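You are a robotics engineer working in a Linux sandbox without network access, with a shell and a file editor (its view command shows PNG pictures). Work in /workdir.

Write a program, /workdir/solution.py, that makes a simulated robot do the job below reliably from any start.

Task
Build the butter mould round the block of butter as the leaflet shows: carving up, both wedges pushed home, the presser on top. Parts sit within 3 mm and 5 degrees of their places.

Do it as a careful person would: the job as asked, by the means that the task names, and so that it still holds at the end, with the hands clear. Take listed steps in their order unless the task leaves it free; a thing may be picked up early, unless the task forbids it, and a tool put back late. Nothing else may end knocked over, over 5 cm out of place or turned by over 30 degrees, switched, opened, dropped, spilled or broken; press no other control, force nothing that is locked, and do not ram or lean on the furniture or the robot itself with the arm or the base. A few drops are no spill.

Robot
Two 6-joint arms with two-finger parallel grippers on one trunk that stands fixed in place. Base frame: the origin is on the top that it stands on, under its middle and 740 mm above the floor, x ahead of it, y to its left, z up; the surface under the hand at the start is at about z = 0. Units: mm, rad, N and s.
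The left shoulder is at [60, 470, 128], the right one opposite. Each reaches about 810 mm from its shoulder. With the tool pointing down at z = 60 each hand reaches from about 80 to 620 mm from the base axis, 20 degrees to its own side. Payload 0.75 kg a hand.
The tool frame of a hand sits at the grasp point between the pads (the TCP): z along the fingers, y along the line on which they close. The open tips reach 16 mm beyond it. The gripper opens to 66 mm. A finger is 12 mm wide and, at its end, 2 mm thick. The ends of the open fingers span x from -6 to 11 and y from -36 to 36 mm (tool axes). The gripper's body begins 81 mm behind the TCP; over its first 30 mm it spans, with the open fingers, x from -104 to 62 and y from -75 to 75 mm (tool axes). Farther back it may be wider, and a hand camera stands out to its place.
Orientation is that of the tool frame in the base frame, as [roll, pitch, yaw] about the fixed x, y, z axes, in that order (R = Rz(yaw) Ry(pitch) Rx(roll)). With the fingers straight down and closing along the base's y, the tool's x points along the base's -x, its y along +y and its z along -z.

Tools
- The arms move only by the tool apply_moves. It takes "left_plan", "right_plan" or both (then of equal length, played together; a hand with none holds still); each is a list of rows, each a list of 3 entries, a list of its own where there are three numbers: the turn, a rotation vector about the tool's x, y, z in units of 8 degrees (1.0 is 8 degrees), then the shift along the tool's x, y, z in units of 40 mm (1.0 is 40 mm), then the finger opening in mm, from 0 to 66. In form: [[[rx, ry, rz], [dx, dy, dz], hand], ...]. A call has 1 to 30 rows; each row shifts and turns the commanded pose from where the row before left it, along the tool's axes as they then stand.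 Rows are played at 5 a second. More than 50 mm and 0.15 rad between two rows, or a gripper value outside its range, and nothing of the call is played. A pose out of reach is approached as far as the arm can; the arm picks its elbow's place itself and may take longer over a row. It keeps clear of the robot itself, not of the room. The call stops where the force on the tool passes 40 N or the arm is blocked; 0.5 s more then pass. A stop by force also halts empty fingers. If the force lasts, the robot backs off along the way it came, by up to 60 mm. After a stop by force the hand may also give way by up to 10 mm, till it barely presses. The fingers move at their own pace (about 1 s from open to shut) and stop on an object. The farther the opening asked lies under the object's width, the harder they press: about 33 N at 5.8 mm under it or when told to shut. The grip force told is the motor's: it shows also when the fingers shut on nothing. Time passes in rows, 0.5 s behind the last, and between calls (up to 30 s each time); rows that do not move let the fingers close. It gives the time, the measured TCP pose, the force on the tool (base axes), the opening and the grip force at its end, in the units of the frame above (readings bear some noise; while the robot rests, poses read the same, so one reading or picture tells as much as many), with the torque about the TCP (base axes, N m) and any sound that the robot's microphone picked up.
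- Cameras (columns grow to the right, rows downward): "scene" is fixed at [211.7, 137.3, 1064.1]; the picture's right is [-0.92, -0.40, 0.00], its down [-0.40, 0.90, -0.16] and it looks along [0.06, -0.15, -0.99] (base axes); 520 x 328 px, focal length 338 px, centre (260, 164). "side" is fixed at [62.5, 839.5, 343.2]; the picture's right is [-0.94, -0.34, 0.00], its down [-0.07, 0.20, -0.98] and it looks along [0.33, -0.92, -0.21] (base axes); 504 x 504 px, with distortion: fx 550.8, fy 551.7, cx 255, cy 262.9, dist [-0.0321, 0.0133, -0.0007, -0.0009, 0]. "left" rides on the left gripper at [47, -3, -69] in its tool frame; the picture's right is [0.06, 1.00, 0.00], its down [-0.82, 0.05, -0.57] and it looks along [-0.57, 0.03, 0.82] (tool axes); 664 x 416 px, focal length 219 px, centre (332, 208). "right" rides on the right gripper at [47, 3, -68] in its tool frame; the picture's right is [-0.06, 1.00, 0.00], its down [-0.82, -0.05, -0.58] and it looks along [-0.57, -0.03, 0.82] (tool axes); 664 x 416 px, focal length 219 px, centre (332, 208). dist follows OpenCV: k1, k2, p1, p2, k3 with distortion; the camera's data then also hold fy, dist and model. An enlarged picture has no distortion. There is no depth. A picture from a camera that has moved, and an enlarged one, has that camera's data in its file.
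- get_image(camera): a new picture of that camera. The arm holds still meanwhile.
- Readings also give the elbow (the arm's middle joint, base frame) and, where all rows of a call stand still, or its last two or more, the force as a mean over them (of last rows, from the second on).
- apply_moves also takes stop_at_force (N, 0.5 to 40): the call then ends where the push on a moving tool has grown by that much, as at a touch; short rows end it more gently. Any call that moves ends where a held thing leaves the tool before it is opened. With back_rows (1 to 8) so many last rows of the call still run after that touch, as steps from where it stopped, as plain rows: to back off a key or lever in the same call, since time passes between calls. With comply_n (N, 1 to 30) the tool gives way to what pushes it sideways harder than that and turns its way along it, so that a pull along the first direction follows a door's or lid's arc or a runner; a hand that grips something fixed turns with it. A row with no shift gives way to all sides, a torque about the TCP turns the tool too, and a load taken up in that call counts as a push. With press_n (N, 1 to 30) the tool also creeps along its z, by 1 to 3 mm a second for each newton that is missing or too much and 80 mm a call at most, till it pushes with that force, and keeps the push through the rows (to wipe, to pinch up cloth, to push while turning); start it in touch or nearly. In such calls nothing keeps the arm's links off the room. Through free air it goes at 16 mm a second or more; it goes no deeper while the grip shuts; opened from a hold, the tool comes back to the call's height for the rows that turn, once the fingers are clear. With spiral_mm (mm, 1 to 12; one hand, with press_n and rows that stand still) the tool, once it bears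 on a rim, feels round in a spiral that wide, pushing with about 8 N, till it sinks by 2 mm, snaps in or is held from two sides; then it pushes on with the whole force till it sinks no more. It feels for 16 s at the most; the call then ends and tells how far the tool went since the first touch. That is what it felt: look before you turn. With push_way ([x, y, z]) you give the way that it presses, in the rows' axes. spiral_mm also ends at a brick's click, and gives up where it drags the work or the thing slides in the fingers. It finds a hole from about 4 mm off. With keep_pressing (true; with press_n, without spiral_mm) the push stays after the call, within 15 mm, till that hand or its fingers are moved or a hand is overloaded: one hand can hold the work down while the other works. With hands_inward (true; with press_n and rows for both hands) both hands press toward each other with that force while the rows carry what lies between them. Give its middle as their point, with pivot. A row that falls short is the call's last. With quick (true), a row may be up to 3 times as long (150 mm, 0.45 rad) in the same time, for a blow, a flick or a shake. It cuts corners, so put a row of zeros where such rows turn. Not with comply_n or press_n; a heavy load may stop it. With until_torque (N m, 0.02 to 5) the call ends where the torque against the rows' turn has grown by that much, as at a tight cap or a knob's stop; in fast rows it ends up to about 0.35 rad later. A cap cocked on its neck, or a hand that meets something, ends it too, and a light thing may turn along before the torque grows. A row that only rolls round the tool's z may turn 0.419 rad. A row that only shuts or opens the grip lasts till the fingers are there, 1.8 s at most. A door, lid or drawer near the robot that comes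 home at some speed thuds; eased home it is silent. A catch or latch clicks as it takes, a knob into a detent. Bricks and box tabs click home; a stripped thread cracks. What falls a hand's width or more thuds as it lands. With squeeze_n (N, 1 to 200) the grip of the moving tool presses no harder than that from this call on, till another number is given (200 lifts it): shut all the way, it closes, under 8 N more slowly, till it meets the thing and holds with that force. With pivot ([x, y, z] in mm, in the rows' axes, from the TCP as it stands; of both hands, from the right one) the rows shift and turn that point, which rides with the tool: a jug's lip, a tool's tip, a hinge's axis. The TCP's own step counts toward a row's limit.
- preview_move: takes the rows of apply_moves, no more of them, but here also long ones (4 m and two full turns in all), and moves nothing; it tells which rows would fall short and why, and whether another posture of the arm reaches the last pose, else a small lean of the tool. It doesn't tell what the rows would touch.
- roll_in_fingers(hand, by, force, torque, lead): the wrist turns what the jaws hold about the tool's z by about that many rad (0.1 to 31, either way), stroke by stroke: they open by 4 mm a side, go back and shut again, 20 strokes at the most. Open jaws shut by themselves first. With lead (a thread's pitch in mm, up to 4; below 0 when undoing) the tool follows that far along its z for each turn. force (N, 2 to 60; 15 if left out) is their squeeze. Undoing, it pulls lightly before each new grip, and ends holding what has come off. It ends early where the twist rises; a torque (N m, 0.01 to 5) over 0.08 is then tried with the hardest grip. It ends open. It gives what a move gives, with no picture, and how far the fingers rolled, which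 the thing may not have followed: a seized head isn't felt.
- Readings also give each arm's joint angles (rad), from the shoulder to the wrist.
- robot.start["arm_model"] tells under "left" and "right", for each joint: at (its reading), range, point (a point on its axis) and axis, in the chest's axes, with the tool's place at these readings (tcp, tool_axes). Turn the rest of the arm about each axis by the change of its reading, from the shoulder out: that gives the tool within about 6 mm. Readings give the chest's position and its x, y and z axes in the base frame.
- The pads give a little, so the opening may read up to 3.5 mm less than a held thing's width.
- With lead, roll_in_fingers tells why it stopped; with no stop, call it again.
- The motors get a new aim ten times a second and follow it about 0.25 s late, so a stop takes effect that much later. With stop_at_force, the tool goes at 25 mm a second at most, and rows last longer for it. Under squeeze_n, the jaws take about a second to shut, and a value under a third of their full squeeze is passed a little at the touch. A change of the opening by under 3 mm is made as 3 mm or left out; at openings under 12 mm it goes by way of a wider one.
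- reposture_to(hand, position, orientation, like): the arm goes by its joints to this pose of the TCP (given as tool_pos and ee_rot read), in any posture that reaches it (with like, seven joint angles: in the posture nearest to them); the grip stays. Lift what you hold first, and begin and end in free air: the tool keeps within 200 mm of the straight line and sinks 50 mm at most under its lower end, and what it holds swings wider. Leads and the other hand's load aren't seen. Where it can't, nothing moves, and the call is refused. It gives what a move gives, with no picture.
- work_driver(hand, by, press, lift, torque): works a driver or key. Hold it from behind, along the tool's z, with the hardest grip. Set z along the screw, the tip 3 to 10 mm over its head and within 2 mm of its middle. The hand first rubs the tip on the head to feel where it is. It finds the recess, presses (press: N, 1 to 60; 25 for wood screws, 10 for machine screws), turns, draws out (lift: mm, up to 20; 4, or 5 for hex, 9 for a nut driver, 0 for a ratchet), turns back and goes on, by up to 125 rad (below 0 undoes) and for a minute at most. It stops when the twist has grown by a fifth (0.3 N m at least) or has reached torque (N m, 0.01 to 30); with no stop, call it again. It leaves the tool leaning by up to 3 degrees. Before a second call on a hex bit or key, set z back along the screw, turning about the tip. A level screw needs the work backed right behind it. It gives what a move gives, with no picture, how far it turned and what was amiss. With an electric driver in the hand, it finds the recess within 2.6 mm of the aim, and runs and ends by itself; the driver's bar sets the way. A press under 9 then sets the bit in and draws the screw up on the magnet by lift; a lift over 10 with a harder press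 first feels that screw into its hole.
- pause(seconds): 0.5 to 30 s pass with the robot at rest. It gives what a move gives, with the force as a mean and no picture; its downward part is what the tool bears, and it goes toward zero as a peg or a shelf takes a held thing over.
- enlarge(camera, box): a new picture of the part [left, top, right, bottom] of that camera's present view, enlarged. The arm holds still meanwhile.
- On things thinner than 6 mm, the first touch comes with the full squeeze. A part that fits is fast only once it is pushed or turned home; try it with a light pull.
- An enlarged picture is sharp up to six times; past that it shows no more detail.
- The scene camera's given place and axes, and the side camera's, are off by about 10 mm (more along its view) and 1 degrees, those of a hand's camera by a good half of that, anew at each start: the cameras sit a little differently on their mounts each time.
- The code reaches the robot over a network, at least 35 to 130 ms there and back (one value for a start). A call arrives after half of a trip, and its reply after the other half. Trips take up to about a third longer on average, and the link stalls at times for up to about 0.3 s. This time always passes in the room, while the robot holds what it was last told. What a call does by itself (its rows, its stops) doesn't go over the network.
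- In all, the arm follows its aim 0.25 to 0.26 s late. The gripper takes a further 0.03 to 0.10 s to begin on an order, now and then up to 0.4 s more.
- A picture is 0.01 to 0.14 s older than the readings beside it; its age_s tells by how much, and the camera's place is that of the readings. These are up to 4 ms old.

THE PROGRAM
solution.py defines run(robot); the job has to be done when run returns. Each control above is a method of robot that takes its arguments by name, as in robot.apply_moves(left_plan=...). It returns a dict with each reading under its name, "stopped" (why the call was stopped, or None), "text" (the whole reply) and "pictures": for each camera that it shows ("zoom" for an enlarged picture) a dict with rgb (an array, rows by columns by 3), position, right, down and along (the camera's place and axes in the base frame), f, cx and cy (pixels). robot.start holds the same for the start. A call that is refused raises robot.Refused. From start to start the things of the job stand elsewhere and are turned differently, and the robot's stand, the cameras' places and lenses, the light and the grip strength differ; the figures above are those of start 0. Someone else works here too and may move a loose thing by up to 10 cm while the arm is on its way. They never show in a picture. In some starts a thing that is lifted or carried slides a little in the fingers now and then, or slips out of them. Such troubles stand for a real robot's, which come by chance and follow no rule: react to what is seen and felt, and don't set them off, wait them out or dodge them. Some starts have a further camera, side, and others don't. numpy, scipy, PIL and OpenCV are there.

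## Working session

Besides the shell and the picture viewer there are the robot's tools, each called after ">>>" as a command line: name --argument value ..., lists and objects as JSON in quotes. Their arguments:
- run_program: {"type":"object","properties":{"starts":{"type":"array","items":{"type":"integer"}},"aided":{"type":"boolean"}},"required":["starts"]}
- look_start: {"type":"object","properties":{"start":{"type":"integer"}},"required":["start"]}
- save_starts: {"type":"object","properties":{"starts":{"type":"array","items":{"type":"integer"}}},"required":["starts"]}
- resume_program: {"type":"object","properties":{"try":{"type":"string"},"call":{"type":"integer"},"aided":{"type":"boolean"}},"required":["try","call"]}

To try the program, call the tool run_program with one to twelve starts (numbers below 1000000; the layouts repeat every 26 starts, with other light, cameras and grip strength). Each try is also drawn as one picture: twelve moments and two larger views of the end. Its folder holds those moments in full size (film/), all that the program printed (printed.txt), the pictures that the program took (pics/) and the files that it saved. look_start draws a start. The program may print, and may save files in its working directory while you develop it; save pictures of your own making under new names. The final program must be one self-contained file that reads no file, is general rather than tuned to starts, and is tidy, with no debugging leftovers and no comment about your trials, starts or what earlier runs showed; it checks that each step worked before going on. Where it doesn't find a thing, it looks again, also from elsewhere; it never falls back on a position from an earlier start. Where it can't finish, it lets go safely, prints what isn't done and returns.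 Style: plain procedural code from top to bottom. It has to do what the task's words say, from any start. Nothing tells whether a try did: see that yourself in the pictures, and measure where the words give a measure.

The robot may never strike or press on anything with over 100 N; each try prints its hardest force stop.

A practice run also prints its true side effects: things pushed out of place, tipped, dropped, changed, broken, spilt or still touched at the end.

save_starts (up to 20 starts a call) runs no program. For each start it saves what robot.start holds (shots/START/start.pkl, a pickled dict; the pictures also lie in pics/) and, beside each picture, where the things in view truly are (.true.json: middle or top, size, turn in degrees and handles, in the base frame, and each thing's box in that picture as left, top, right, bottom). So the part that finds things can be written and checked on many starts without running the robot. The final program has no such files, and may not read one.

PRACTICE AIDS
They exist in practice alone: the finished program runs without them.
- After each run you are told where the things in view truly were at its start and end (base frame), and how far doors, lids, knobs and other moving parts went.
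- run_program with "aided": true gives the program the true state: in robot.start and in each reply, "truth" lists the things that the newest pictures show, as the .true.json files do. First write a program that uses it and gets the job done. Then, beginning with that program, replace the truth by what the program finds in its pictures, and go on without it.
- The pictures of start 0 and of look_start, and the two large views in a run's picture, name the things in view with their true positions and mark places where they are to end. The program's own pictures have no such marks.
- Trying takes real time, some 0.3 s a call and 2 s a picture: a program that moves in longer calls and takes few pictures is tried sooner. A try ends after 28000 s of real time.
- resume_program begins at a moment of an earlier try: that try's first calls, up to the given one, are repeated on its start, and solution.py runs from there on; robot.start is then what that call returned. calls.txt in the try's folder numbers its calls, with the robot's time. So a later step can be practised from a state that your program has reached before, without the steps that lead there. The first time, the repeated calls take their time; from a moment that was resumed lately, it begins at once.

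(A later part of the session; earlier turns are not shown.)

```bash
cd /workdir; cat src/60_survey.py
```

```text
# ---------------------------------------------------------------- finding the things on the table

CELL = 4
SPOTS = np.stack(np.meshgrid(np.arange(-40, 860, CELL), np.arange(-780, 780, CELL), [TABLE_TOP],
                             indexing='ij'), -1)[:, :, 0]
# How far the tints of a stuff may stray in light and shade.
STRAY = np.array([0.33, 0.085, 0.035])
PARKED = np.array([-0.1, -0.6, 1.8, 0, 2.0, 0])
OVERVIEWS = [np.array([swing, *bends, 0, 2.05, 0]) for swing, *bends in (
    (0.7, -0.25, 1.35), (0.3, -0.6, 1.8), (0.3, 0.15, 0.95),
    (1.1, -0.25, 1.35), (-0.4, -0.25, 1.35), (0.8, 0.15, 0.95))]
STOCK = {
    'leaflet': {}, 'bed': {},
    'long rack': {'side board 1': shift(y=-26, z=8), 'side board 2': shift(y=26, z=8)},
    'short rack': {'end board 1': shift(y=-26, z=8), 'end board 2': shift(y=26, z=8)},
    'wedge rack': {'wedge 1': shift(x=-31, z=8), 'wedge 2': shift(x=31, z=8)},
    'butter': {}, 'plate': {}, 'presser': {}, 'tie bar 1': {}, 'tie bar 2': {},
}


def panorama(camera, count):
    """A camera's whole view, made of count x count enlarged pictures."""
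    whole = take(camera)
    size = np.array(whole['rgb'].shape[1::-1])
    view = dict(whole, f=whole['f'] * count, centre=whole['centre'] * count,
                rgb=cv2.resize(whole['rgb'], None, fx=count, fy=count))
    for corner in np.array(list(itertools.product(range(count), repeat=2))):
        box = np.r_[np.floor(size * corner / count), np.ceil(size * (corner + 1) / count)].astype(int).tolist()
        tile = view_of(camera, LINK['robot'].enlarge(camera=camera, box=box)['pictures']['zoom'])
        scale = view['f'] / tile['f']
        warp = np.c_[scale * np.eye(2), view['centre'] - 0.5 - scale * (tile['centre'] - 0.5)]
        cv2.warpAffine(tile['rgb'], warp, view['rgb'].shape[1::-1], view['rgb'], borderMode=cv2.BORDER_TRANSPARENT)
    return view


def tints_at(view, points):
    pixels = (project(view, points)[0] - 0.5).astype(np.float32)
    return np.log(cv2.remap(cv2.GaussianBlur(view['rgb'], (0, 0), 1), pixels, None, cv2.INTER_LINEAR) + 6) @ TINTS.T


def stuff_map(view):
    """For each spot and each stuff: from -1 (not that) to 1 (that), 0 where nothing can be told."""
    pixels, depth = project(view, SPOTS)
    seen, tints = inside(view, pixels) & (depth > 50), tints_at(view, SPOTS)
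    table = np.median(tints[seen & (tints[..., 1] < np.percentile(tints[seen, 1], 30))], 0)
    usual = (LOG_COLOUR - LOG_COLOUR[0]) @ TINTS.T + table
    likeness = dict(zip(STUFFS, np.exp(-0.25 * np.sum(((tints - usual[:, None, None]) / STRAY) ** 2, -1))))
    bare = cv2.erode((seen & (likeness['table'] > 0.5)).astype(np.uint8), np.ones((7, 7)))
    if bare.any():
        seen &= cv2.dilate(cv2.fillConvexPoly(bare, cv2.convexHull(cv2.findNonZero(bare)), 1), np.ones((9, 9))) > 0
    likeness['walnut'] = likeness['hole'] = likeness['walnut'] + likeness['hole']
    likeness['table'] += likeness['white'] / 2
    likeness['pin'] = 0 * bare
    share = np.stack([likeness[stuff] for stuff in STUFFS], -1)
    share /= np.maximum(share.max(-1, keepdims=True), 0.1)
    return (2 * share - 1) * (seen * (1 - share[..., STUFFS.index('black')]))[..., None]


def footprint(view, name):
    """The spots that a thing covers as this camera sees it, with their stuffs, and the spots just round them."""
    names, eye = things(name), world(view['camera'])[:3, 3]
    corners = corners_of(names)
    shadow = eye + (corners - eye) * np.minimum(eye[2] / np.maximum(eye[2] - corners[:, 2:], 1), 4)
    cells = (shadow - SPOTS[0, 0])[:, :2] / CELL
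    low, high = (cells.min(0) - 4).astype(int), (cells.max(0) + 5).astype(int)
    cells = np.mgrid[low[0]:high[0], low[1]:high[1]].reshape(2, -1).T
    stuff = cast(view, project(view, SPOTS[0, 0] + CELL * np.c_[cells, 0 * cells[:, 0]])[0], names)[2]
    away = cv2.distanceTransform((stuff == 0).reshape(high - low).astype(np.uint8), cv2.DIST_L2, 3).ravel()
    return cells[stuff > 0], stuff[stuff > 0], cells[(away > 1.2) & (away < 3.5)]


def map_values(odds, cells, stuff):
    return odds[np.clip(cells[..., 0], 0, odds.shape[0] - 1), np.clip(cells[..., 1], 0, odds.shape[1] - 1), stuff]


def slide(view, odds, name, pose, extent):
    """Shift a thing from this pose to where its colours match best. Returns the match and the new pose."""
    move_node(name, pose)
    cells, stuff, round_it = footprint(view, name)
    if not len(cells):
        return -1, pose
    step = 1 + len(cells) // 300
    shifts = np.mgrid[-extent:extent + 1, -extent:extent + 1].reshape(2, -1, 1).transpose(1, 2, 0)
    match = (map_values(odds, cells[::step] + shifts, stuff[::step]).mean(1)
             + map_values(odds, round_it[::1 + len(round_it) // 200] + shifts, 0).mean(1)) / 2
    return match.max(), shift(*CELL * shifts[match.argmax(), 0]) @ pose


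def likely_poses(view, odds, name, former):
    """The poses on the table at which a thing's colours match, best first, each with its match."""
    solids, box = [solid for each in things(name) for solid in NODES[each]['solids']], BOXES[kind(name)][0]
    size = np.sqrt((box[1] - box[0]) * (box[3] - box[2])) / CELL
    heat = odds[..., list({STUFFS.index(solid['stuff']) for solid in solids})].max(-1)
    heat = cv2.GaussianBlur(np.maximum(heat, 0), (0, 0), size / 3)
    peaks = np.argwhere((heat == cv2.dilate(heat, np.ones((int(size), int(size))))) & (heat > 0.2))
    eye, height = world(view['camera'])[:3, 3], max(box[5] for box in BOXES[kind(name)]) / 2
    turns = heading(former) + np.radians(range(-30, 31, 15) if name == 'leaflet' else range(-90, 90, 15))
    found = []
    for peak in sorted(peaks.tolist(), key=lambda cell: -heat[tuple(cell)])[:7]:
        spot = SPOTS[tuple(peak)] + (eye - SPOTS[tuple(peak)]) * height / eye[2]
        poses, extent = [shift(*spot[:2]) @ rot_z(turn) for turn in turns], int(size / 2) + 2
        for turn in (0.13, 0.06, 0.03, 0.015, 0):
            match, pose = max((slide(view, odds, name, pose, extent) for pose in poses), key=lambda pair: pair[0])
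            poses, extent = [pose @ rot_z(sign * turn) for sign in (-1, 0, 1)], 4
        found.append((match, pose))
    return sorted(found, key=lambda pair: -pair[0])


def is_carved(view, name):
    """Whether both ends of a plate's top are patterned, beyond what a peg's hole would make."""
    spots = np.stack(np.meshgrid(np.arange(22, 46), np.arange(-16, 17), [15]), -1)[:, :, 0]
    ends = [tints_at(view, carry(world(name), spots * (sign, 1, 1)))[..., 0] for sign in (-1, 1)]
    return all(np.percentile(abs(end - np.median(end)), 70) > 0.1 for end in ends)


def see_carving(views):
    """Turn the plate's model over if the pictures show the carving on its other face."""
    top, votes = world('plate'), 0
    under = top @ shift(z=15) @ rot_x(np.pi)
    for view in views:
        eye = carry(inv(top), world(view['camera'])[:3, 3])
        move_node('plate', top if eye[2] > 0 else under)
        votes += eye[2] / norm(eye) * view['marks']['good'].sum() ** 2 * (1 if is_carved(view, 'plate') else -1)
    move_node('plate', top if votes > 0 else under)


def see_grooves(view, board):
    """Turn a side board's model round if the notches of its grooves show on its other face."""
    spots = np.array([[[x + step, y, 85] for x in (-65, 65) for step in (-2, 0, 2)] for y in (-3.5, 3.5)])
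    notched, plain = tints_at(view, carry(world(board), spots))[..., 0].mean(1)
    if notched > plain:
        NODES[board].update({key: NODES[board][key] @ HALF_TURN for key in ('pose', 'home')})


def is_there(view, name):
    """Whether a picture shows a thing at or very near the place where it is thought to be."""
    former = world(name)
    share = fit([(view, things(name))], {name: leeway(name, 4)})['all']
    move_node(name, former)
    return share > 0.6


def search(view, wanted):
    """Look for these things in a picture of the table. Returns the ones that it does not show well."""
    odds = stuff_map(view)
    former = {name: world(name) for name in wanted}
    for name in wanted:
        move_node(name, NOWHERE)
    missing = []
    for name in wanted:
        unexplained = cast(view, project(view, SPOTS.reshape(-1, 3))[0])[2].reshape(SPOTS.shape[:2]) == 0
        best = (0.7 if name == 'leaflet' else 1.15, NOWHERE)
        for match, pose in likely_poses(view, odds * unexplained[..., None], name, former[name])[:3]:
            move_node(name, pose)
            if match + 0.9 < best[0] or name in ('plate', 'presser') and is_carved(view, name) != (name == 'plate'):
                continue
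            share = fit([(view, things(name))], {name: leeway(name, 6)}, (8, 6, 4, 2.5, 1.5))['all']
            if match + share > best[0]:
                best = (match + share, world(name))
        move_node(name, best[1])
        if best[1] is NOWHERE:
            missing.append(name)
        for board in things(name):
            if kind(board) == 'side board' and name == 'long rack' and name not in missing:
                see_grooves(view, board)
    for name in missing:
        move_node(name, former[name])
    return missing


def facets(name):
    """Points over the boxes of a thing, each with its face's normal times the area that it stands for."""
    rows, spacing = [], np.ptp(thing_points(name, np.eye(4)), axis=0).max() / 9
    for box, axis, side in itertools.product(BOXES[kind(name)], range(3), (0, 1)):
        low, size = np.array(box[::2]), np.ptp(np.reshape(box, (3, 2)), axis=1)
        shares = [[side] if k == axis else (np.arange(count) + 0.5) / count
                  for k, count in enumerate(np.ceil(size / spacing).astype(int))]
        points = low + size * np.stack(np.meshgrid(*shares), -1).reshape(-1, 3)
        area = np.eye(3)[axis] * (2 * side - 1) * size.prod() / size[axis] / len(points)
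        rows.append(np.c_[points, np.tile(area, (len(points), 1))])
    return np.hsplit(np.concatenate(rows), 2)


def evidence(view, part):
    """For each spot: how much better a part's colour suits it than what is known there, and how high that is."""
    odds, eye = stuff_map(view), world(view['camera'])[:3, 3]
    pixels = project(view, SPOTS.reshape(-1, 3))[0]
    depth, _, stuff = cast(view, pixels, things())
    stuff = stuff.reshape(*odds.shape[:2], 1)
    gain = odds[..., STUFFS.index(NODES[part]['solids'][0]['stuff'])] - np.take_along_axis(odds, stuff, -1)[..., 0]
    gain[stuff[..., 0] == STUFFS.index('paper')] = 0
    if part == 'plate':
        gain = cv2.morphologyEx(gain, cv2.MORPH_CLOSE, np.ones((7, 7)))
    return eye, np.dstack([gain, (eye[2] + depth * rays(view, pixels)[:, 2]).reshape(gain.shape)]).astype(np.float32)


def colour_match(part, maps, turns, places):
    """How well a part, with its middle at each of these places, accounts for colours that the known things do not."""
    points, areas = facets(part)
    axes = turns.as_matrix().reshape(-1, 3, 3).transpose(0, 2, 1)
    spots, faces, total = (points - own_middle(part)) @ axes + places[:, None], areas @ axes, 0
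    for eye, known in maps:
        shadow = eye + (spots - eye) * eye[2] / np.maximum(eye[2] - spots[..., 2:], 50)
        cells = ((shadow - SPOTS[0, 0])[..., 1::-1] / CELL).astype(np.float32)
        gain, height = cv2.split(cv2.remap(known, cells, None, cv2.INTER_LINEAR))
        way = (eye - places) / norm(eye - places, axis=1, keepdims=True)
        total += np.sum(gain * (spots[..., 2] > height - 4) * np.maximum(faces @ way[..., None], 0)[..., 0], 1)
    return total / norm(areas, axis=1).sum() / len(maps)


def fallen_poses(part, maps):
    """The few poses, any way up, in which a part's colour matches best: random ones, bettered in small steps."""
    corners = carry(inv(world(part)), corners_of([part])) - own_middle(part)

    def rate(turns, places):
        lowest = (corners @ turns.as_matrix().transpose(0, 2, 1))[..., 2].min(1) + places[:, 2]
        places[:, 2] -= np.minimum(lowest, 0)
        return colour_match(part, maps, turns, places) - 0.0006 * places[:, 2]

    heat = sum(np.maximum(cv2.blur(known[..., 0], (5, 5)), 0) for _, known in maps).ravel() ** 3 + 1e-9
    heat = heat * np.exp(-(norm(SPOTS - LOST[part][:3, 3], axis=2).ravel() / 300) ** 2)
    count = 6000
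    places = SPOTS.reshape(-1, 3)[RANDOM.choice(len(heat), count, p=heat / heat.sum())]
    places = places + RANDOM.normal(0, 15, (count, 3))
    turns = Rotation.from_euler('xyz', np.c_[RANDOM.integers(4, size=(count, 2)) * np.pi / 2,
                                             RANDOM.uniform(0, 2 * np.pi, count)])
    best = np.argsort(-rate(turns, places))[:150]
    for size in np.geomspace(1, 0.08, 24):
        turns, places = turns[np.repeat(best, 16)], places[np.repeat(best, 16)]
        steps = RANDOM.normal(0, size, (len(places), 6)) * (RANDOM.random((len(places), 6)) < 0.5)
        steps[::16] = 0
        turns, places = Rotation.from_rotvec(0.45 * steps[:, 3:]) * turns, places + 18 * steps[:, :3]
        rating = rate(turns, places)
        best = rating.reshape(-1, 16).argmax(1) + np.arange(0, len(places), 16)
    poses, outlines = [], []
    for k in best[np.argsort(-rating[best])]:
        outline = turns[k].apply(corners[:8]) + places[k]
        if all(norm(outline[:, None] - other, axis=2).min(1).max() > 12 for other in outlines):
            poses.append(frame(turns[k].as_matrix(), places[k]) @ shift(*-own_middle(part)))
            outlines.append(outline)
    return poses[:6]


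def turned_over(part, pose):
    """A pose and the others in which the part takes up about the same room."""
    middle, size = shift(*own_middle(part)), np.ptp(np.reshape(BOXES[kind(part)][0], (3, 2)), axis=1)
    return [pose @ middle @ frame(turn) @ inv(middle) for turn in Rotation.create_group('O').as_matrix()
            if abs(abs(turn @ size) - size).max() < 11]


def locate(part, views):
    """Look for a part that may lie any way up, and put it at the likeliest pose. Returns how well that fits."""
    FALLEN.add(part)
    guesses = [world(part), NODES[part]['origin']] + [world('bed') @ seat for seat in free_seats(kind(part))]
    move_node(part, NOWHERE)
    sights, maps = [(view, [part]) for view in views], [evidence(view, part) for view in views]

    def try_pose(pose, spreads):
        move_node(part, pose)
        share = fit(sights, {part: leeway(part, 8)}, spreads)[part]
        share += 0.02 * world(part)[2, 2] - 0.03 * max(-3 - corners_of([part])[:, 2].min(), 0)
        turn = Rotation.from_matrix(world(part)[None, :3, :3])
        share += 2 * min(colour_match(part, maps, turn, middle_of(part)[None])[0], 0)
        return dict(share=share, found=sum(view['marks']['good'].sum() for view in views), pose=world(part))

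    best = max((try_pose(pose, (8, 6, 4, 2.5, 1.5)) for pose in fallen_poses(part, maps) + guesses),
               key=lambda each: each['share'])
    best = max((try_pose(pose, (4, 2.5, 1.5)) for pose in turned_over(part, best['pose'])),
               key=lambda each: each['share'] + 0.08 * np.log(each['found'] + 1))
    move_node(part, best['pose'])
    move_node(part, shift(z=max(-corners_of([part])[:, 2].min(), 0)) @ world(part))
    if part == 'plate':
        see_carving(views)
    return best['share']


def in_sight():
    """The things whose places are known."""
    return [name for name in things() if world(name)[2, 3] > -500 and name not in LOST]


def get_bearings(hand, view):
    """Fit a hand's pose to a wide picture of the table. Returns whether that worked."""
    former = world(hand)
    for doubt in (70, 15):
        lock_on(hand, view, in_sight(), doubt)
    if fit([(view, in_sight())], {hand: (20, 20, 20, 0.1, 0.1, 0.1)}, (12, 8, 6, 4, 2.5))['all'] > 0.4:
        return True
    move_node(hand, former)
    return False


def close_views(part):
    """Pictures of a part from nearby, from sides as different as the free hands can get to."""
    target, ways, views = middle_of(part), [np.array([0, 0, 1])], []
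    boxes = thing_boxes(in_sight())

    def way_to(hand, q):
        way = true_pose(hand, q)[:3, 3] - target
        return way / norm(way)

    def worth(option):
        way = way_to(*option)
        hidden = distance_to(boxes, target + np.outer(range(30, 250, 10), way)[None])[0] < 0
        return norm(way - ways, axis=1).min() - hidden + RANDOM.normal(0, 0.05)

    for _ in range(3):
        options = [(hand, q) for hand in HANDS if not ARM[hand]['load']
                   for q in lookouts(hand, target, surroundings(hand))]
        if options:
            hand, q = max(options, key=worth)
            ways.append(way_to(hand, q))
            travel(hand, q)
            view = panorama(hand, 2)
            if get_bearings(hand, view):
                views.append(dict(view, camera=f'viewpoint {len(views)}'))
                put(views[-1]['camera'], None, world(view['camera']))
            park(hand)
    return views


def align_cameras(scene, views):
    """Make the scene camera and the hands agree on where the things are."""
    free = {name: leeway(name, 30) for name in in_sight() if NODES[name]['parent'] is None}
    free |= {hand: hand_doubt(hand)[1] for hand in views} | {'scene camera': (10, 10, 20, 0.017, 0.017, 0.017)}
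    expected = {hand: world(hand) for hand in views} | {'scene camera': NODES['scene camera']['home']}
    seen = {hand: view for hand, view in views.items() if get_bearings(hand, view)}
    fit([(view, in_sight()) for view in (scene, *seen.values())], free, (6, 4, 2.5, 1.5), expected)
    for hand in views:
        learn(hand, hand in seen)


def park(hand):
    if abs(ARM[hand]['q'] - PARKED).max() > 0.1:
        travel(hand, PARKED)


def survey(needed, first=False):
    """Bring the picture of the table up to date, looking from more places till the needed things are found."""
    for hand in HANDS:
        park(hand)
    scene = panorama('scene', 3)
    loose = [name for name in things() if NODES[name]['parent'] is None and name not in LOST]
    wanted = [name for name in loose if first or not is_there(scene, name)]
    for part in FALLEN.intersection(wanted):
        lose(part)
    wanted = search(scene, [name for name in wanted if name not in LOST])
    for number, posture in enumerate(OVERVIEWS):
        if not first and not LOST and not set(wanted) & set(needed):
            break
        views = {}
        for hand in HANDS:
            if not ARM[hand]['load']:
                set_fingers(hand, 66)
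                travel(hand, posture)
                views[hand] = panorama(hand, 2)
        align_cameras(scene, views)
        for view in views.values():
            wanted = search(view, wanted)
        for part in [name for name in wanted if name in needed and kind(name) in PARTS and number > 2]:
            wanted.remove(part)
            lose(part)
        guessed = [part for part in LOST if locate(part, [scene, *views.values()]) > 0.4]
        for part in list(LOST):
            if part in guessed and locate(part, [scene, *close_views(part)]) > 0.55:
                del LOST[part]
            else:
                move_node(part, NOWHERE)
        first = False
    missing = [kind(name) for name in needed if name not in in_sight() and base_of(name) not in HANDS]
    if missing:
        raise Trouble('cannot find the ' + ', the '.join(missing))
```

```bash
cd /workdir; cat src/40_motion.py; cat dev/off.py; cat res.sh build.sh mkall.sh
```

```text
# ---------------------------------------------------------------- moving an arm

# q: the joints as read. aim: where the last order would leave them in free air. side: the way each joint
# last moved. errors: what the six readings and the shoulder's place are off by, and spread: the covariance
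# of that. bias: how the true tool pose is turned and shifted beyond that, where the hand now is.
ARM = {hand: dict(side=np.zeros(6), opening=66, load=None, mishaps=0, errors=np.zeros(9), bias=np.eye(4),
                  spread=np.diag([0.015, 0.02, 0.02, 0.04, 0.04, 0.04, 5, 5, 1]) ** 2) for hand in HANDS}
LINK = {}
# The parts that may lie any way up; and those that have to be looked for, with the pose last known.
FALLEN, LOST = set(), {}
# How far a hand may be from where even a well known arm puts it.
HAND_LEEWAY = np.array([2.5, 2.5, 2.5, 0.012, 0.012, 0.012])


class Trouble(Exception):
    """A step did not work."""


def model_pose(hand, q, errors):
    return shift(*errors[6:]) @ tool_at(hand, q + errors[:6])


def true_pose(hand, q):
    tool, bias = model_pose(hand, q, ARM[hand]['errors']), ARM[hand]['bias']
    return frame(bias[:3, :3] @ tool[:3, :3], tool[:3, 3] + bias[:3, 3])


def reach(hand, tool):
    """Joint readings at which the hand truly has this pose, or None."""
    bias, errors = ARM[hand]['bias'], ARM[hand]['errors']
    q = joints_for(hand, frame(bias[:3, :3].T @ tool[:3, :3], tool[:3, 3] - bias[:3, 3] - errors[6:]))
    if q is None or np.any(q - errors[:6] < JOINT_LOW) or np.any(q - errors[:6] > JOINT_HIGH):
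        return None
    return q - errors[:6]


def hand_doubt(hand):
    """How each error of the arm moves the hand where it now is, and the covariance of the hand's pose."""
    arm = ARM[hand]
    back = inv(model_pose(hand, arm['q'], arm['errors']))
    slopes = np.transpose([to_steps(back @ model_pose(hand, arm['q'], arm['errors'] + step)) * 1e4
                           for step in np.eye(9) / 1e4])
    return slopes, slopes @ arm['spread'] @ slopes.T + np.diag(HAND_LEEWAY ** 2)


def learn(hand, lasting):
    """Take over the hand's pose as the cameras saw it: for this place, or also as a lesson on the arm's errors."""
    arm, seen = ARM[hand], world(hand)
    if lasting:
        slopes, doubt = hand_doubt(hand)
        gain = arm['spread'] @ slopes.T @ inv(doubt)
        arm['errors'] = arm['errors'] + gain @ to_steps(inv(model_pose(hand, arm['q'], arm['errors'])) @ seen)
        arm['spread'] = arm['spread'] - gain @ slopes @ arm['spread']
    tool = model_pose(hand, arm['q'], arm['errors'])
    arm['bias'] = frame(seen[:3, :3] @ tool[:3, :3].T, seen[:3, 3] - tool[:3, 3])


def note(reply):
    """Take over the readings of a reply."""
    for hand in HANDS:
        if hand + '_tool_pos' in reply:
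            arm = ARM[hand]
            arm['q'], arm['gap'] = np.delete(reply[hand + '_joint angles'], 2), reply[hand + '_finger_gap']
            arm['force'] = np.array(reply[hand + '_wrist_force'])
            put(hand, None, true_pose(hand, arm['q']), GRIPPER)
            put(hand + ' finger 1', hand, shift(y=arm['gap'] / 2), FINGER)
            put(hand + ' finger 2', hand, shift(y=-arm['gap'] / 2), mirrored(FINGER, 1, -1)[len(FINGER):])


def order_for(hand, q, side):
    """The pose to command so that the joints come to rest at q, allowing for sag and friction."""
    upper, lower = np.sin(q[1] + 0.2), np.sin(q[1] + q[2])
    sag = np.array([0, 18 * upper + 12 * lower, 9.5 * lower, 0, 0, 0])
    play = np.array([3.6, 2.8, 2, 2.8, 2.3, 5]) + 0.4 * abs(sag)
    return tool_at(hand, q + (side * play - sag) / 1000)


def lose(part):
    LOST[part] = world(part)
    attach(part, None, NOWHERE)


def holds(hand):
    return -4.5 < ARM[hand]['gap'] - ARM[hand]['grasp']['width'] < 2.5


def drive(hand, path, pace=1.0, **options):
    """Take the arm through a list of joint angles. Returns why it was stopped, or None."""
    arm = ARM[hand]
    orders = [order_for(hand, arm['aim'], arm['side'])]
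    for q in path:
        moves = ((q - arm['aim']) * arm['side'] > 0) | (abs(q - arm['aim']) > 0.002)
        arm['side'] = np.where(moves, np.sign(q - arm['aim']), arm['side'])
        arm['aim'] = np.where(moves, q, arm['aim'])
        orders += between(orders[-1], order_for(hand, arm['aim'], arm['side']), 48 * pace, 0.145 * pace)
    rows = []
    for before, after in zip(orders, orders[1:] + orders[-1:]):
        steps = to_steps(inv(before) @ after)
        rows.append([(steps[3:] / np.radians(8)).tolist(), (steps[:3] / 40).tolist(), arm['opening']])
    for some in np.array_split(np.arange(len(rows)), len(rows) // 30 + 1):
        reply = LINK['robot'].apply_moves(**{hand + '_plan': [rows[k] for k in some]}, **options)
        note(reply)
        stopped = reply['stopped'] or next((key for key in reply if 'out of reach' in key), None)
        empty = [each for each in HANDS if ARM[each]['load']
                 and (not holds(each) or each == hand and 'left the tool' in str(stopped))]
        if stopped or empty:
            arm.update(aim=arm['q'], side=np.zeros(6))
        for each in empty:
            part, ARM[each]['load'] = ARM[each]['load'], None
            lose(part)
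            raise Trouble(f'the {kind(part)} slipped out of the {each} hand')
        if stopped:
            return stopped
    return None


def straight(hand, start, goal, mm=8):
    """Joint angles along the straight way between two tool poses, or None if it leaves the reach."""
    path = [reach(hand, tool) for tool in between(start, goal, mm, mm / 200)]
    if any(q is None for q in path) or abs(np.diff(path + path[-1:], axis=0)).max() > 0.5:
        return None
    return path


def aimed(hand):
    """The true pose that the hand is heading for."""
    return true_pose(hand, ARM[hand]['aim'])


def push_to(hand, goal, mm=8, **options):
    """Aim the hand at a pose along a straight line, even if something holds it back."""
    path = straight(hand, aimed(hand), goal, mm)
    if path is None:
        raise Trouble(f'the {hand} hand cannot reach that far')
    return drive(hand, path, **options)


def miss_of(hand, goal):
    """Points that matter, in the tool's axes: the foot of its load, or the jaws. And how far they are off."""
    points = oblong(-8, 8, -30, 30, 13)
    if ARM[hand]['load']:
        points = carry(inv(world(hand)) @ world(ARM[hand]['load']), foot_of(ARM[hand]['load']))
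    return points, carry(world(hand), points) - carry(goal, points)


def allow_for(hand, points, miss):
    """Put a miss down to errors of the joints, so that the next move makes up for it. Each joint that
    moves brings in a small error of its own, so as few of them are used as will do."""
    q = ARM[hand]['q']
    moved = [carry(true_pose(hand, q + step), points) - carry(true_pose(hand, q), points) for step in np.eye(6) / 1e3]
    slopes, miss = (np.array(moved) * (1, 1, 0.5)).reshape(6, -1).T * 1e3, (miss * (1, 1, 0.5)).ravel()
    options = []
    for used in itertools.product((0, 1), repeat=6):
        some = slopes * used
        error = np.linalg.solve(some.T @ some + 4e3 * np.eye(6), some.T @ miss)
        options.append((norm(miss - some @ error) ** 2 + norm(0.002 * some) ** 2 + 4e3 * error @ error, error))
    error = min(options, key=lambda option: option[0])[1]
    ARM[hand]['aim'] = ARM[hand]['aim'] + 0.85 * error
    return error.any()


def go_to(hand, goal, mm=12, within=1.5):
    """Bring the hand to a pose through free air, in a straight line, and correct what it falls short."""
    for tries_left in range(5, -1, -1):
        stopped = push_to(hand, goal, mm)
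        points, miss = miss_of(hand, goal)
        if stopped or norm(miss.mean(0)) > 9:
            raise Trouble(f'the {hand} hand met something')
        if norm(miss * (1, 1, 0.5), axis=1).max() < within or not tries_left or not allow_for(hand, points, miss):
            return


def set_fingers(hand, opening, **options):
    """Open or shut the jaws. Tips that rest on the table are raised first, since they could stick as they part."""
    lowest = carry(aimed(hand), jaw_points(ARM[hand]['gap']))[:, 2].min()
    if opening > ARM[hand]['opening'] and lowest < 2.5:
        push_to(hand, shift(z=3.5 - lowest) @ aimed(hand))
    ARM[hand]['opening'] = float(opening)
    drive(hand, [], **options)


# ---------------------------------------------------------------- keeping clear

def box_points(box, spacing):
    """Points over the surface of a box."""
    axes = [np.linspace(low, high, int((high - low) / spacing) + 2) for low, high in np.reshape(box, (3, 2))]
    points = np.stack(np.meshgrid(*axes), -1).reshape(-1, 3)
    return points[np.any((points == points.min(0)) | (points == points.max(0)), 1)]


def finger_points():
    rings = np.concatenate([np.linspace(low, high, count, endpoint=False) for low, high, count
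                            in zip(FINGER_OUTLINES, FINGER_OUTLINES[1:], (7, 3, 2))])
    return np.r_[rings, (rings + np.roll(rings, 1, 1)) / 2].reshape(-1, 3)


FINGER_POINTS = finger_points()
BODY_POINTS = np.concatenate([box_points(box, 35) for box in GRIPPER_BOXES])
# The robot's own post, the far end of its working space, and the round feet of its arms.
FIXED_BOXES = [(np.eye(4), box) for box in ((-50, 50, -50, 50, 0, 40), (-25, 25, -25, 25, 0, 1100),
                                            (770, 900, -1500, 1500, 0, 500))]
FIXED_BOXES += [(shift(*SHOULDER[hand][:2]) @ rot_z(turn), box)
                for hand in HANDS for turn in np.radians(range(0, 180, 30))
                for box in ((-118, 118, -32, 32, 0, 90), (-58, 58, -15, 15, 0, 160))]


def jaw_points(opening):
    finger = FINGER_POINTS + (0, opening / 2, 0)
    return np.r_[finger, finger * (1, -1, 1)]


def hand_points(opening):
    return np.r_[jaw_points(opening)[::2], BODY_POINTS]


def thing_points(name, pose):
    return carry(pose, np.concatenate([box_points(box, 15) for box in BOXES[kind(name)]]))


def hand_boxes(tool, opening):
    boxes = list(GRIPPER_BOXES)
    for points in np.split(FINGER_POINTS[:len(FINGER_POINTS) // 2], 4):
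        low, high = points.min(0) + (0, opening / 2, -6), points.max(0) + (2, opening / 2 + 2, 0)
        boxes += [(low[0], high[0], y0, y1, low[2], high[2]) for y0, y1 in ((low[1], high[1]), (-high[1], -low[1]))]
    return [(tool, box) for box in boxes]


def arm_boxes(hand, q):
    elbow, wrist, _ = arm_links(hand, q)
    boxes = []
    for start, end in ((SHOULDER[hand], elbow), (elbow, wrist)):
        way = end - start
        pose = shift(*start) @ rot_z(np.arctan2(way[1], way[0])) @ rot_y(np.arctan2(norm(way[:2]), way[2]))
        boxes.append((pose, (-45, 45, -50, 50, -30, norm(way) + 35)))
    return boxes


def thing_boxes(names):
    return [(world(name), box) for name in names for box in BOXES[kind(name)]]


def surroundings(hand, leave_out=(), other_arm=True):
    """All that this hand has to keep clear of, as (pose, box)."""
    boxes = list(FIXED_BOXES)
    names = things()
    if other_arm:
        other = OTHER[hand]
        boxes += arm_boxes(other, ARM[other]['q']) + hand_boxes(world(other), ARM[other]['gap'])
        names += things(other)
    return boxes + thing_boxes(name for name in names if name not in leave_out)


def distance_to(boxes, points):
    """For each row of points, the least distance to the boxes."""
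    least = np.full(len(points), 1e3)
    middle = points.mean(1)
    radius = norm(points - middle[:, None], axis=2).max()
    for pose, box in boxes:
        low, high = np.array(box[::2]), np.array(box[1::2])
        centre, half = carry(pose, (low + high) / 2), (high - low) / 2
        near = norm(np.maximum(abs((middle - centre) @ pose[:3, :3]) - half, 0), axis=1) < radius + 60
        if near.any():
            out = abs((points[near] - centre) @ pose[:3, :3]) - half
            distance = np.sqrt(np.sum(np.maximum(out, 0) ** 2, 2)) + np.minimum(out.max(2), 0)
            least[near] = np.minimum(least[near], distance.min(1))
    return least


def clearance(hand, path, points, boxes, table=True):
    """For each posture, the room left round the arm and round these points of its tool."""
    outline = np.array([carry(true_pose(hand, q), points) for q in path])
    limbs = np.array([np.linspace(*arm_links(hand, q)[:2], 7) for q in path])
    room = np.minimum(distance_to(boxes, outline), distance_to(boxes, limbs) - 45)
    return np.minimum(room, outline[..., 2].min(1)) if table else room


def joint_line(start, goal, step=0.03):
    count = int(np.max(abs(goal - start) * (1, 1, 0.8, 0.5, 0.6, 0.3)) / step) + 1
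    return list(np.linspace(start, goal, count + 1)[1:])


def find_route(hand, goal):
    """Postures that lead from here to the goal with room to spare, or None."""
    arm = ARM[hand]
    points = hand_points(arm['gap'])
    if arm['load']:
        points = np.r_[points, thing_points(arm['load'], inv(world(hand)) @ world(arm['load']))]
    boxes, start = surroundings(hand), arm['q']
    ends = np.array([start, goal])
    room_at_ends = np.minimum(clearance(hand, ends, points, boxes), 25) - 2

    def is_free(a, b):
        """The wanted room grows to 25 mm away from the two ends: more slowly, the longer the search goes on."""
        line = np.array(joint_line(a, b))
        wanted = np.minimum((room_at_ends + growth * norm(line[:, None] - ends, axis=2)).min(1), 25)
        return all(np.all(clearance(hand, line[k::4], points, boxes) > wanted[k::4])
                   for k in range(min(4, len(line))))

    trees = [[[start]], [[goal]]]
    for attempt, growth in enumerate(np.geomspace(45, 11, 600)):
        grown, other = trees[attempt % 2], trees[1 - attempt % 2]
        way = grown[0]
        if attempt:
            if attempt < 7 or RANDOM.random() < 0.5:
                way = grown[-1 if attempt < 7 else RANDOM.integers(len(grown))]
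                rise = (0, 0, 45) if attempt < 7 else RANDOM.normal((0, 0, 35), 30)
                step = reach(hand, shift(*rise) @ true_pose(hand, way[-1]))
            else:
                target = start + (goal - start) * RANDOM.random()
                target += RANDOM.normal((0, -0.3, 0, 0, 0, 0), (0.3, 0.35, 0.35, 0.15, 0.35, 0.4))
                target = np.clip(target, JOINT_LOW, JOINT_HIGH)
                way = min(grown, key=lambda branch: norm(branch[-1] - target))
                step = way[-1] + (target - way[-1]) * min(1, RANDOM.uniform(0.1, 0.7) / norm(target - way[-1]))
            if step is None or not is_free(way[-1], step):
                continue
            way = way + [step]
            grown.append(way)
        rest = min(other, key=lambda branch: norm(branch[-1] - way[-1]))
        if is_free(way[-1], rest[-1]):
            stops = (way + rest[::-1])[::-1 if attempt % 2 else 1]
            route = [stops.pop(0)]
            while stops:
                far = next((k for k in range(len(stops) - 1, 0, -1) if is_free(route[-1], stops[k])), 0)
                route.append(stops[far])
                stops = stops[far + 1:]
            return route
    return None


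def travel(hand, goal):
    """Take the arm to a posture, round whatever is in the way. Where a row falls short, the way is planned anew."""
    ARM[hand]['bias'] = np.eye(4)
    for _ in range(3):
        route = find_route(hand, goal)
        if route is None:
            raise Trouble(f'no clear way for the {hand} hand')
        path = []
        for start, end in zip(route, route[1:]):
            count = len(joint_line(start, end, 0.04 if ARM[hand]['load'] else 0.055)) + 2
            share = np.arange(1, count + 1) / count
            path += list(start + np.outer(share - 0.1 * np.sin(2 * np.pi * share), end - start))
        stopped = drive(hand, path)
        ARM[hand]['aim'] = ARM[hand]['q']
        if not stopped:
            return
        if 'out of reach' not in stopped:
            break
    raise Trouble(f'the {hand} hand met something')
# offline helpers: exec the current modules
import glob,pickle,sys,time
exec(open('/workdir/dev/_all.py').read())
def load_survey(s):
    d=pickle.load(open(glob.glob(f'/workdir/runs/015_start{s}/survey.pkl')[0],'rb')); return d
def mosaic(cam,whole,tiles,n):
    v=view_of(cam,whole)
    if not tiles: return v
    v=dict(v,f=v['f']*n,centre=v['centre']*n,rgb=cv2.resize(v['rgb'],None,fx=n,fy=n))
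    for t in tiles:
        t=view_of(cam,t); s=v['f']/t['f']; o=v['centre']-0.5-s*(t['centre']-0.5)
        cv2.warpAffine(t['rgb'],np.array([[s,0,o[0]],[0,s,o[1]]]),v['rgb'].shape[1::-1],v['rgb'],borderMode=cv2.BORDER_TRANSPARENT)
    return v
def restore(shot):
    NODES.clear()
    for h in HANDS: ARM[h].update(shot['ARM'][h])
    for n,(p,T) in shot['poses'].items():
        put(n,p,T,GRIPPER if n in HANDS else FINGER if n.endswith('finger 1') else mirrored(FINGER,1,-1)[len(FINGER):] if n.endswith('finger 2') else None)
STARTS=[0,27,2,29,4,31,6,33,8,35,11,38]
def uniq(truth):
    out=[]
    for t in truth:
        if not any(u['name']==t['name'] and norm(np.array(u['centre'])-t['centre'])<8 for u in out): out.append(t)
    return out
import json
from PIL import Image
class Replay:
    """fake robot that hands out the recorded pictures of one look"""
    def __init__(s,run):
        s.run=f'/workdir/runs/{run}'; s.rec=pickle.load(open(s.run+'/looks.pkl','rb')); s.index={}
        for f in sorted(glob.glob(s.run+'/pics/*.json')):
            if 'true' in f: continue
            d=json.load(open(f))
            if 'position' in d and 'age_s' in d: s.index[s.key(d)]=f[:-4]+'png'
        s.start={'pictures':{}}
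        for c in('left','right','scene'):
            d=json.load(open(f'{s.run}/pics/000_{c}.json')); d={k:np.array(v) if isinstance(v,list) else v for k,v in d.items()}
            s.start['pictures'][c]=dict(d,rgb=np.array(Image.open(f'{s.run}/pics/000_{c}.png').convert('RGB')))
        WHOLE.update({h:view_of(h,s.start['pictures'][h]) for h in HANDS})
    def key(s,d): return tuple(np.round(np.r_[d['position'],d['f'],d['cx'],d['cy'],1000*d['age_s']],1))
    def pic(s,d): return dict(d,rgb=np.array(Image.open(s.index[s.key(d)]).convert('RGB')))
    def enlarge(s,camera,box): return {'pictures':{'zoom':s.pic(s.queue.pop(0))}}
    def get_image(s,camera): return {'pictures':{camera:s.pic(s.queue.pop(0))}}
    def load(s,n,which='state'):
        r=[x for x in s.rec if x['n']==n][0]; restore_state(r[which]); s.queue=list(r['pics']); LINK['robot']=s; return r['args']
    def look(s,n,which='state'):
        a=s.load(n,which); _N[0]=n; return look(*a)
#!/bin/bash
# usage: res.sh RUN CALL [extras]  -> solution.py that goes on from that run's saved state
cd /workdir; echo "RESUME='/workdir/runs/$1/state$(printf %03d $2).pkl'" > dev/_res.py; shift; shift; ./build.sh dev/dbg.py dev/_res.py dev/res.py "$@"
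#!/bin/bash
# usage: build.sh [extra files appended]
cd /workdir; cat src/*.py "$@" > solution.py; python3 -m py_compile solution.py && wc -l solution.py
#!/bin/bash
cd /workdir; cat src/*.py dev/dbg.py > dev/_all.py
```

```bash
cd /workdir; cat dev/dbg.py; cat dev/res.py; ls runs | tail -30
```

```text
# ---- development only
import pickle as _pickle, time as _time
np.set_printoptions(precision=1, suppress=True, linewidth=200)
_TRAIL=[]; _TRUTH=[None]; _N=[0]; VERB=[1]; _CALL=[0]; _REC=[]; _PICS=[]; _LAST=[None]; _LASTP=[None]; DK=[1]
import builtins as _b
_say=_b.print; _LOG=[None]
def print(*a,**k):
    if _LOG[0]:
        _say(*a,file=_LOG[0],flush=True)
        if str(a[0]).strip().startswith(('Trouble','TROUBLE','GAVE','STOP','SOUND','Not done','Done')): _say('c%d'%_CALL[0],' '.join(map(str,a))[:130])
    else: _say(*a,**k)
def dump(sights, tag, k=1.5):
    ims=[]
    for view,names in sights:
        m=view.get('marks') or edge_marks(view,names)
        im=cv2.resize(np.clip(view['rgb'][...,::-1]*1.2,0,255).astype(np.uint8),None,fx=k,fy=k,interpolation=cv2.INTER_CUBIC)
        if len(m['node']):
            for i,p in enumerate(project(view,marks_in_world(m))[0]):
                good='good' not in m or m['good'][i]
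                cv2.circle(im,(int((p[0]*k-0.5)*16),int((p[1]*k-0.5)*16)),18,(0,255,0) if good else (0,0,255),-1,cv2.LINE_AA,4)
        ims.append(im)
    H=max(i.shape[0] for i in ims)
    cv2.imwrite(f'd{_N[0]:03d}{tag}.jpg',np.hstack([np.pad(i,((0,H-i.shape[0]),(0,0),(0,0))) for i in ims]))
def fmt(T):
    s=to_steps(T); return '[%.1f %.1f %.1f|%.1f %.1f %.1f]'%(*s[:3],*np.degrees(s[3:]))
TRUE={'butter mould bed':'bed','carved wheat plate':'plate','block of cold butter':'butter','grooved side board':'side board','end board':'end board','wedge':'wedge','tie bar':'tie bar','presser':'presser','wedge block':'wedge rack','short drying block':'short rack','long drying block':'long rack'}
def from_truth(truth):
    cnt={}
    for t in truth:
        k=TRUE.get(t['name'])
        if not k: continue
        cnt[k]=cnt.get(k,0)+1
        name=k+' %d'%cnt[k] if k in('side board','end board','wedge','tie bar') else k
        put(name,None,shift(t['centre'][0],t['centre'][1],t['foot_top_z'][0])@rot_z(np.radians(t['yaw']+90*(k in('end board','tie bar')))))
def rack_truth():
    for n in list(NODES):
        r={'side board':'long rack','end board':'short rack','wedge':'wedge rack'}.get(kind(n))
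        if r and r in NODES: attach(n,r); NODES[n]['home']=NODES[n]['pose']
def snapshot():
    return dict(WHOLE={h:dict(v,rgb=v['rgb'].shape,marks=None) for h,v in WHOLE.items()},nodes={n:{k:v for k,v in d.items() if k!='solids'} for n,d in NODES.items()},ARM={h:dict(ARM[h]) for h in HANDS},SEATED=dict(SEATED),LOST=dict(LOST),FALLEN=set(FALLEN),call=_CALL[0])
def restore_state(s):
    WHOLE.update({h:dict(v,rgb=np.zeros(v['rgb'],np.float32)) for h,v in s.get('WHOLE',{}).items()})
    LOST.clear(); FALLEN.clear(); FALLEN.update(s.get('FALLEN',())); NODES.clear(); SEATED.clear(); SEATED.update(s['SEATED'])
    for h in HANDS: ARM[h].update(errors=np.zeros(9),spread=np.diag([0.015, 0.02, 0.02, 0.04, 0.04, 0.04, 5, 5, 1]) ** 2); ARM[h].update(s['ARM'][h])
    for h in HANDS:
        if 'width' in ARM[h] and 'grasp' not in ARM[h]: ARM[h]['grasp']=dict(width=ARM[h]['width'],rough=False)
    for n,d in s['nodes'].items():
        put(n,None,None,GRIPPER if n in HANDS else FINGER if n.endswith('finger 1') else mirrored(FINGER,1,-1)[len(FINGER):] if n.endswith('finger 2') else None); NODES[n].update(d)
    if isinstance(s.get('LOST'),dict): LOST.update(s['LOST'])
    else:
        for p in s.get('LOST',[]): o=s['ORIGIN'][p]; NODES[p]['origin']=world(o['parent'])@o['pose']; lose(p)
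class _Robot:
    def __init__(s,r): s.r=r; s.start=r.start; s.Refused=r.Refused
    def __getattr__(s,n):
        def call(**k):
            rep=getattr(s.r,n)(**k); _CALL[0]+=1
            if n in('enlarge','get_image'):
                p=rep['pictures']['zoom' if n=='enlarge' else k['camera']]; _PICS.append({a:b for a,b in p.items() if a!='rgb'})
            for key in rep:
                if 'sound' in key or 'hear' in key: print('  SOUND',_CALL[0],rep[key])
            if n=='apply_moves':
                _TRAIL.append((_CALL[0],rep['t'],{h:(rep[h+'_tool_pos'],rep[h+'_finger_gap']) for h in HANDS}))
                for key in rep:
                    if 'out of reach' in key: print('  SHORT',_CALL[0],key[:5],str(rep[key])[-110:])
            if 'truth' in rep and n in('enlarge','get_image'): _TRUTH[0]=(_CALL[0],rep['truth'])
            if rep.get('stopped'): print('  STOP',_CALL[0],rep['stopped'],'|',rep['text'][:200].replace('\n',' '))
            return rep
        return call
_fit=fit; _FITS=[]
def fit(sights,free,*a,**k):
    r=_fit(sights,free,*a,**k)
    if len(free)==1 and 'camera' not in str(free) and list(free)[0] not in HANDS: return r
    _FITS.append((r,[v['share'] for v,_ in sights])); _LAST[0]=sights; _LASTP[0]={n:d['pose'] for n,d in NODES.items()}; return r
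_look=look
def true_pose_of(snap,h): return snap['nodes'][h]['pose']
def look(hands,name,doubt,also=None):
    snap=snapshot(); n=len(_PICS); _FITS.clear(); r=_look(hands,name,doubt,also)
    if VERB[0]:
        _REC.append(dict(n=_N[0],state=snap,args=(hands,name,doubt,also),pics=_PICS[n:],after=snapshot()))
        print('  look%03d c%d'%(_N[0],_CALL[0]),'' if r else 'FAILED',' / '.join('%.2f v'%f[name]+','.join('%.2f'%x for x in v) for f,v in _FITS),*[h[0]+fmt(inv(true_pose_of(snap,h))@world(h)) for h in hands if doubt>5],*['g'+fmt(inv(PAD)@NODES[h+' grip']['pose']) for h in HANDS if ARM[h]['load'] and doubt>5],'go',*_log); _log.clear()
        now={n:d['pose'] for n,d in NODES.items()}; set_poses(_LASTP[0]); dump(_LAST[0],'',DK[0]); set_poses(now); _N[0]+=1
    return r
_misfit=misfit
def misfit(part,seat):
    r=_misfit(part,seat); print('      misfit %.1f %.1f'%r,fmt(inv(seat)@inv(world('bed'))@world(part))); return r
_push_to=push_to; _log=[]
def push_to(hand,goal,*a,**k):
    r=_push_to(hand,goal,*a,**k); m=miss_of(hand,goal)[1]; _log.append('%.1f%+.0f'%(norm(m[:,:2],axis=1).max(),m[:,2].mean())); return r
_wiggle=wiggle
def wiggle(hand,*a):
    print('    WIGGLE',ARM[hand]['force'],'at',len(_log)); _wiggle(hand,*a)
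_towards=butter_towards
def butter_towards(seat):
    r=_towards(seat)
    if r>1.3: print('      towards %.1f'%r)
    return r
_find_route=find_route
def find_route(hand,goal):
    t=_time.time(); r=_find_route(hand,goal)
    if r is None or _time.time()-t>3:
        print('  ROUTE',hand,r and len(r),'%.1fs'%(_time.time()-t)); _pickle.dump((snapshot(),hand,goal),open('route%03d.pkl'%_CALL[0],'wb'))
    return r
_plan_carry=plan_carry
def gfmt(g):
    T=g['pose']@PAD; return 'at%s z%s x%s'%(T[:3,3].round(),T[:3,2].round(2),T[:3,0].round(1))
def plan_carry(parts,seats):
    if VERB[0]: _pickle.dump(snapshot(),open('state%03d.pkl'%_CALL[0],'wb'))
    t=_time.time(); p=_plan_carry(parts,seats)
    if not p:
        if parts: print('PLAN c%d'%_CALL[0],'none for',parts,'%.0fs'%(_time.time()-t))
        return p
    print('PLAN c%d'%_CALL[0],p['part'],p['hand'],'%.1f'%p['cost'],gfmt(p['grasp']),*(('FROM',gfmt(p['giving']),fmt(p['meeting'])) if 'giving' in p else ()),'%.0fs'%(_time.time()-t)); return p
_search=search
def search(view,wanted):
    r=_search(view,wanted)
    if wanted and VERB[0]: print('SEARCH',view['camera'],len(wanted),'missing',r,*[(n,fmt(world(n))) for n in wanted if len(wanted)<5 and n not in r])
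    return r
_recover=recover
def recover(sort):
    _pickle.dump(snapshot(),open('state%03d.pkl'%_CALL[0],'wb'))
    for p in LOST: print('LOSTAT',p,fmt(LOST[p]),'from',fmt(NODES[p]['origin']))
    _recover(sort)
_locate=locate
def locate(part,views):
    snap=snapshot(); t=_time.time(); r=_locate(part,views); truth=None
    T=world(part); c=corners_of([part]); 
    if _LOG[0]:
        truth=[t for t in LINK['robot'].get_image(camera='scene').get('truth',[]) if TRUE.get(t['name'])==kind(part)] or [t for t in (_TRUTH[0] or (0,[]))[1] if TRUE.get(t['name'])==kind(part)]
        _pickle.dump((snap,part,[dict(v,rgb=v['rgb'].astype(np.uint8),marks=None) for v in views],truth),open('locate%03d.pkl'%_CALL[0],'wb'))
    print('LOCATE c%d'%_CALL[0],part,'%.2f'%r,len(views),carry(T,np.array([0,0,max(b[5] for b in BOXES[kind(part)])/2])),'yaw %.0f tilt %.0f z %.0f..%.0f'%(np.degrees(heading(T)),np.degrees(np.arccos(T[2,2])),c[:,2].min(),c[:,2].max()),'%.0fs'%(_time.time()-t),*['TRUTH %s %s %s %s'%(t['centre'],t['yaw'],t['tilt'],t['foot_top_z']) for t in truth or []])
    return r
_run=run
def run(robot):
    t=_time.time(); _LOG[0]=open('log.txt','w')
    try: _run(_Robot(robot))
    except Trouble as e: print('GAVE UP',e)
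    finally:
        _pickle.dump(_REC,open('looks.pkl','wb')); _say('real %.0f s, cpu %.0f s'%(_time.time()-t,_time.process_time()),'seated',len(SEATED),'looks',_N[0])
_fit_mount=fit_mount
def fit_mount(hand,view):
    r=_fit_mount(hand,view); print('MOUNT',hand,'%.2f'%r[0],r[1][:3,3]-NODES[hand+' camera']['home'][:3,3]); return r
def _run(robot):
    LINK['robot']=robot
    restore_state(_pickle.load(open(RESUME,'rb'))); note(robot.start); _N[0]=500
    _CALL[0]=int(RESUME[-7:-4]) if RESUME[-8]=='e' else int(RESUME[-8:-4])
    build(not FORCE)
    for hand in HANDS:
        if ARM[hand]['load']: works(put_down,hand)
        works(park,hand)
    print('Done',steps_left())
FORCE=False
049_start308
050_start308
051_start306
051_start308
051_start309
051_start310
051_start312
051_start313
051_start314
051_start315
051_start316
051_start317
051_start318
051_start319
052_start316
053_start316
054_start316
055_start316
056_start320
056_start321
056_start322
056_start323
056_start324
056_start325
056_start326
056_start327
056_start328
056_start329
056_start330
056_start339
```

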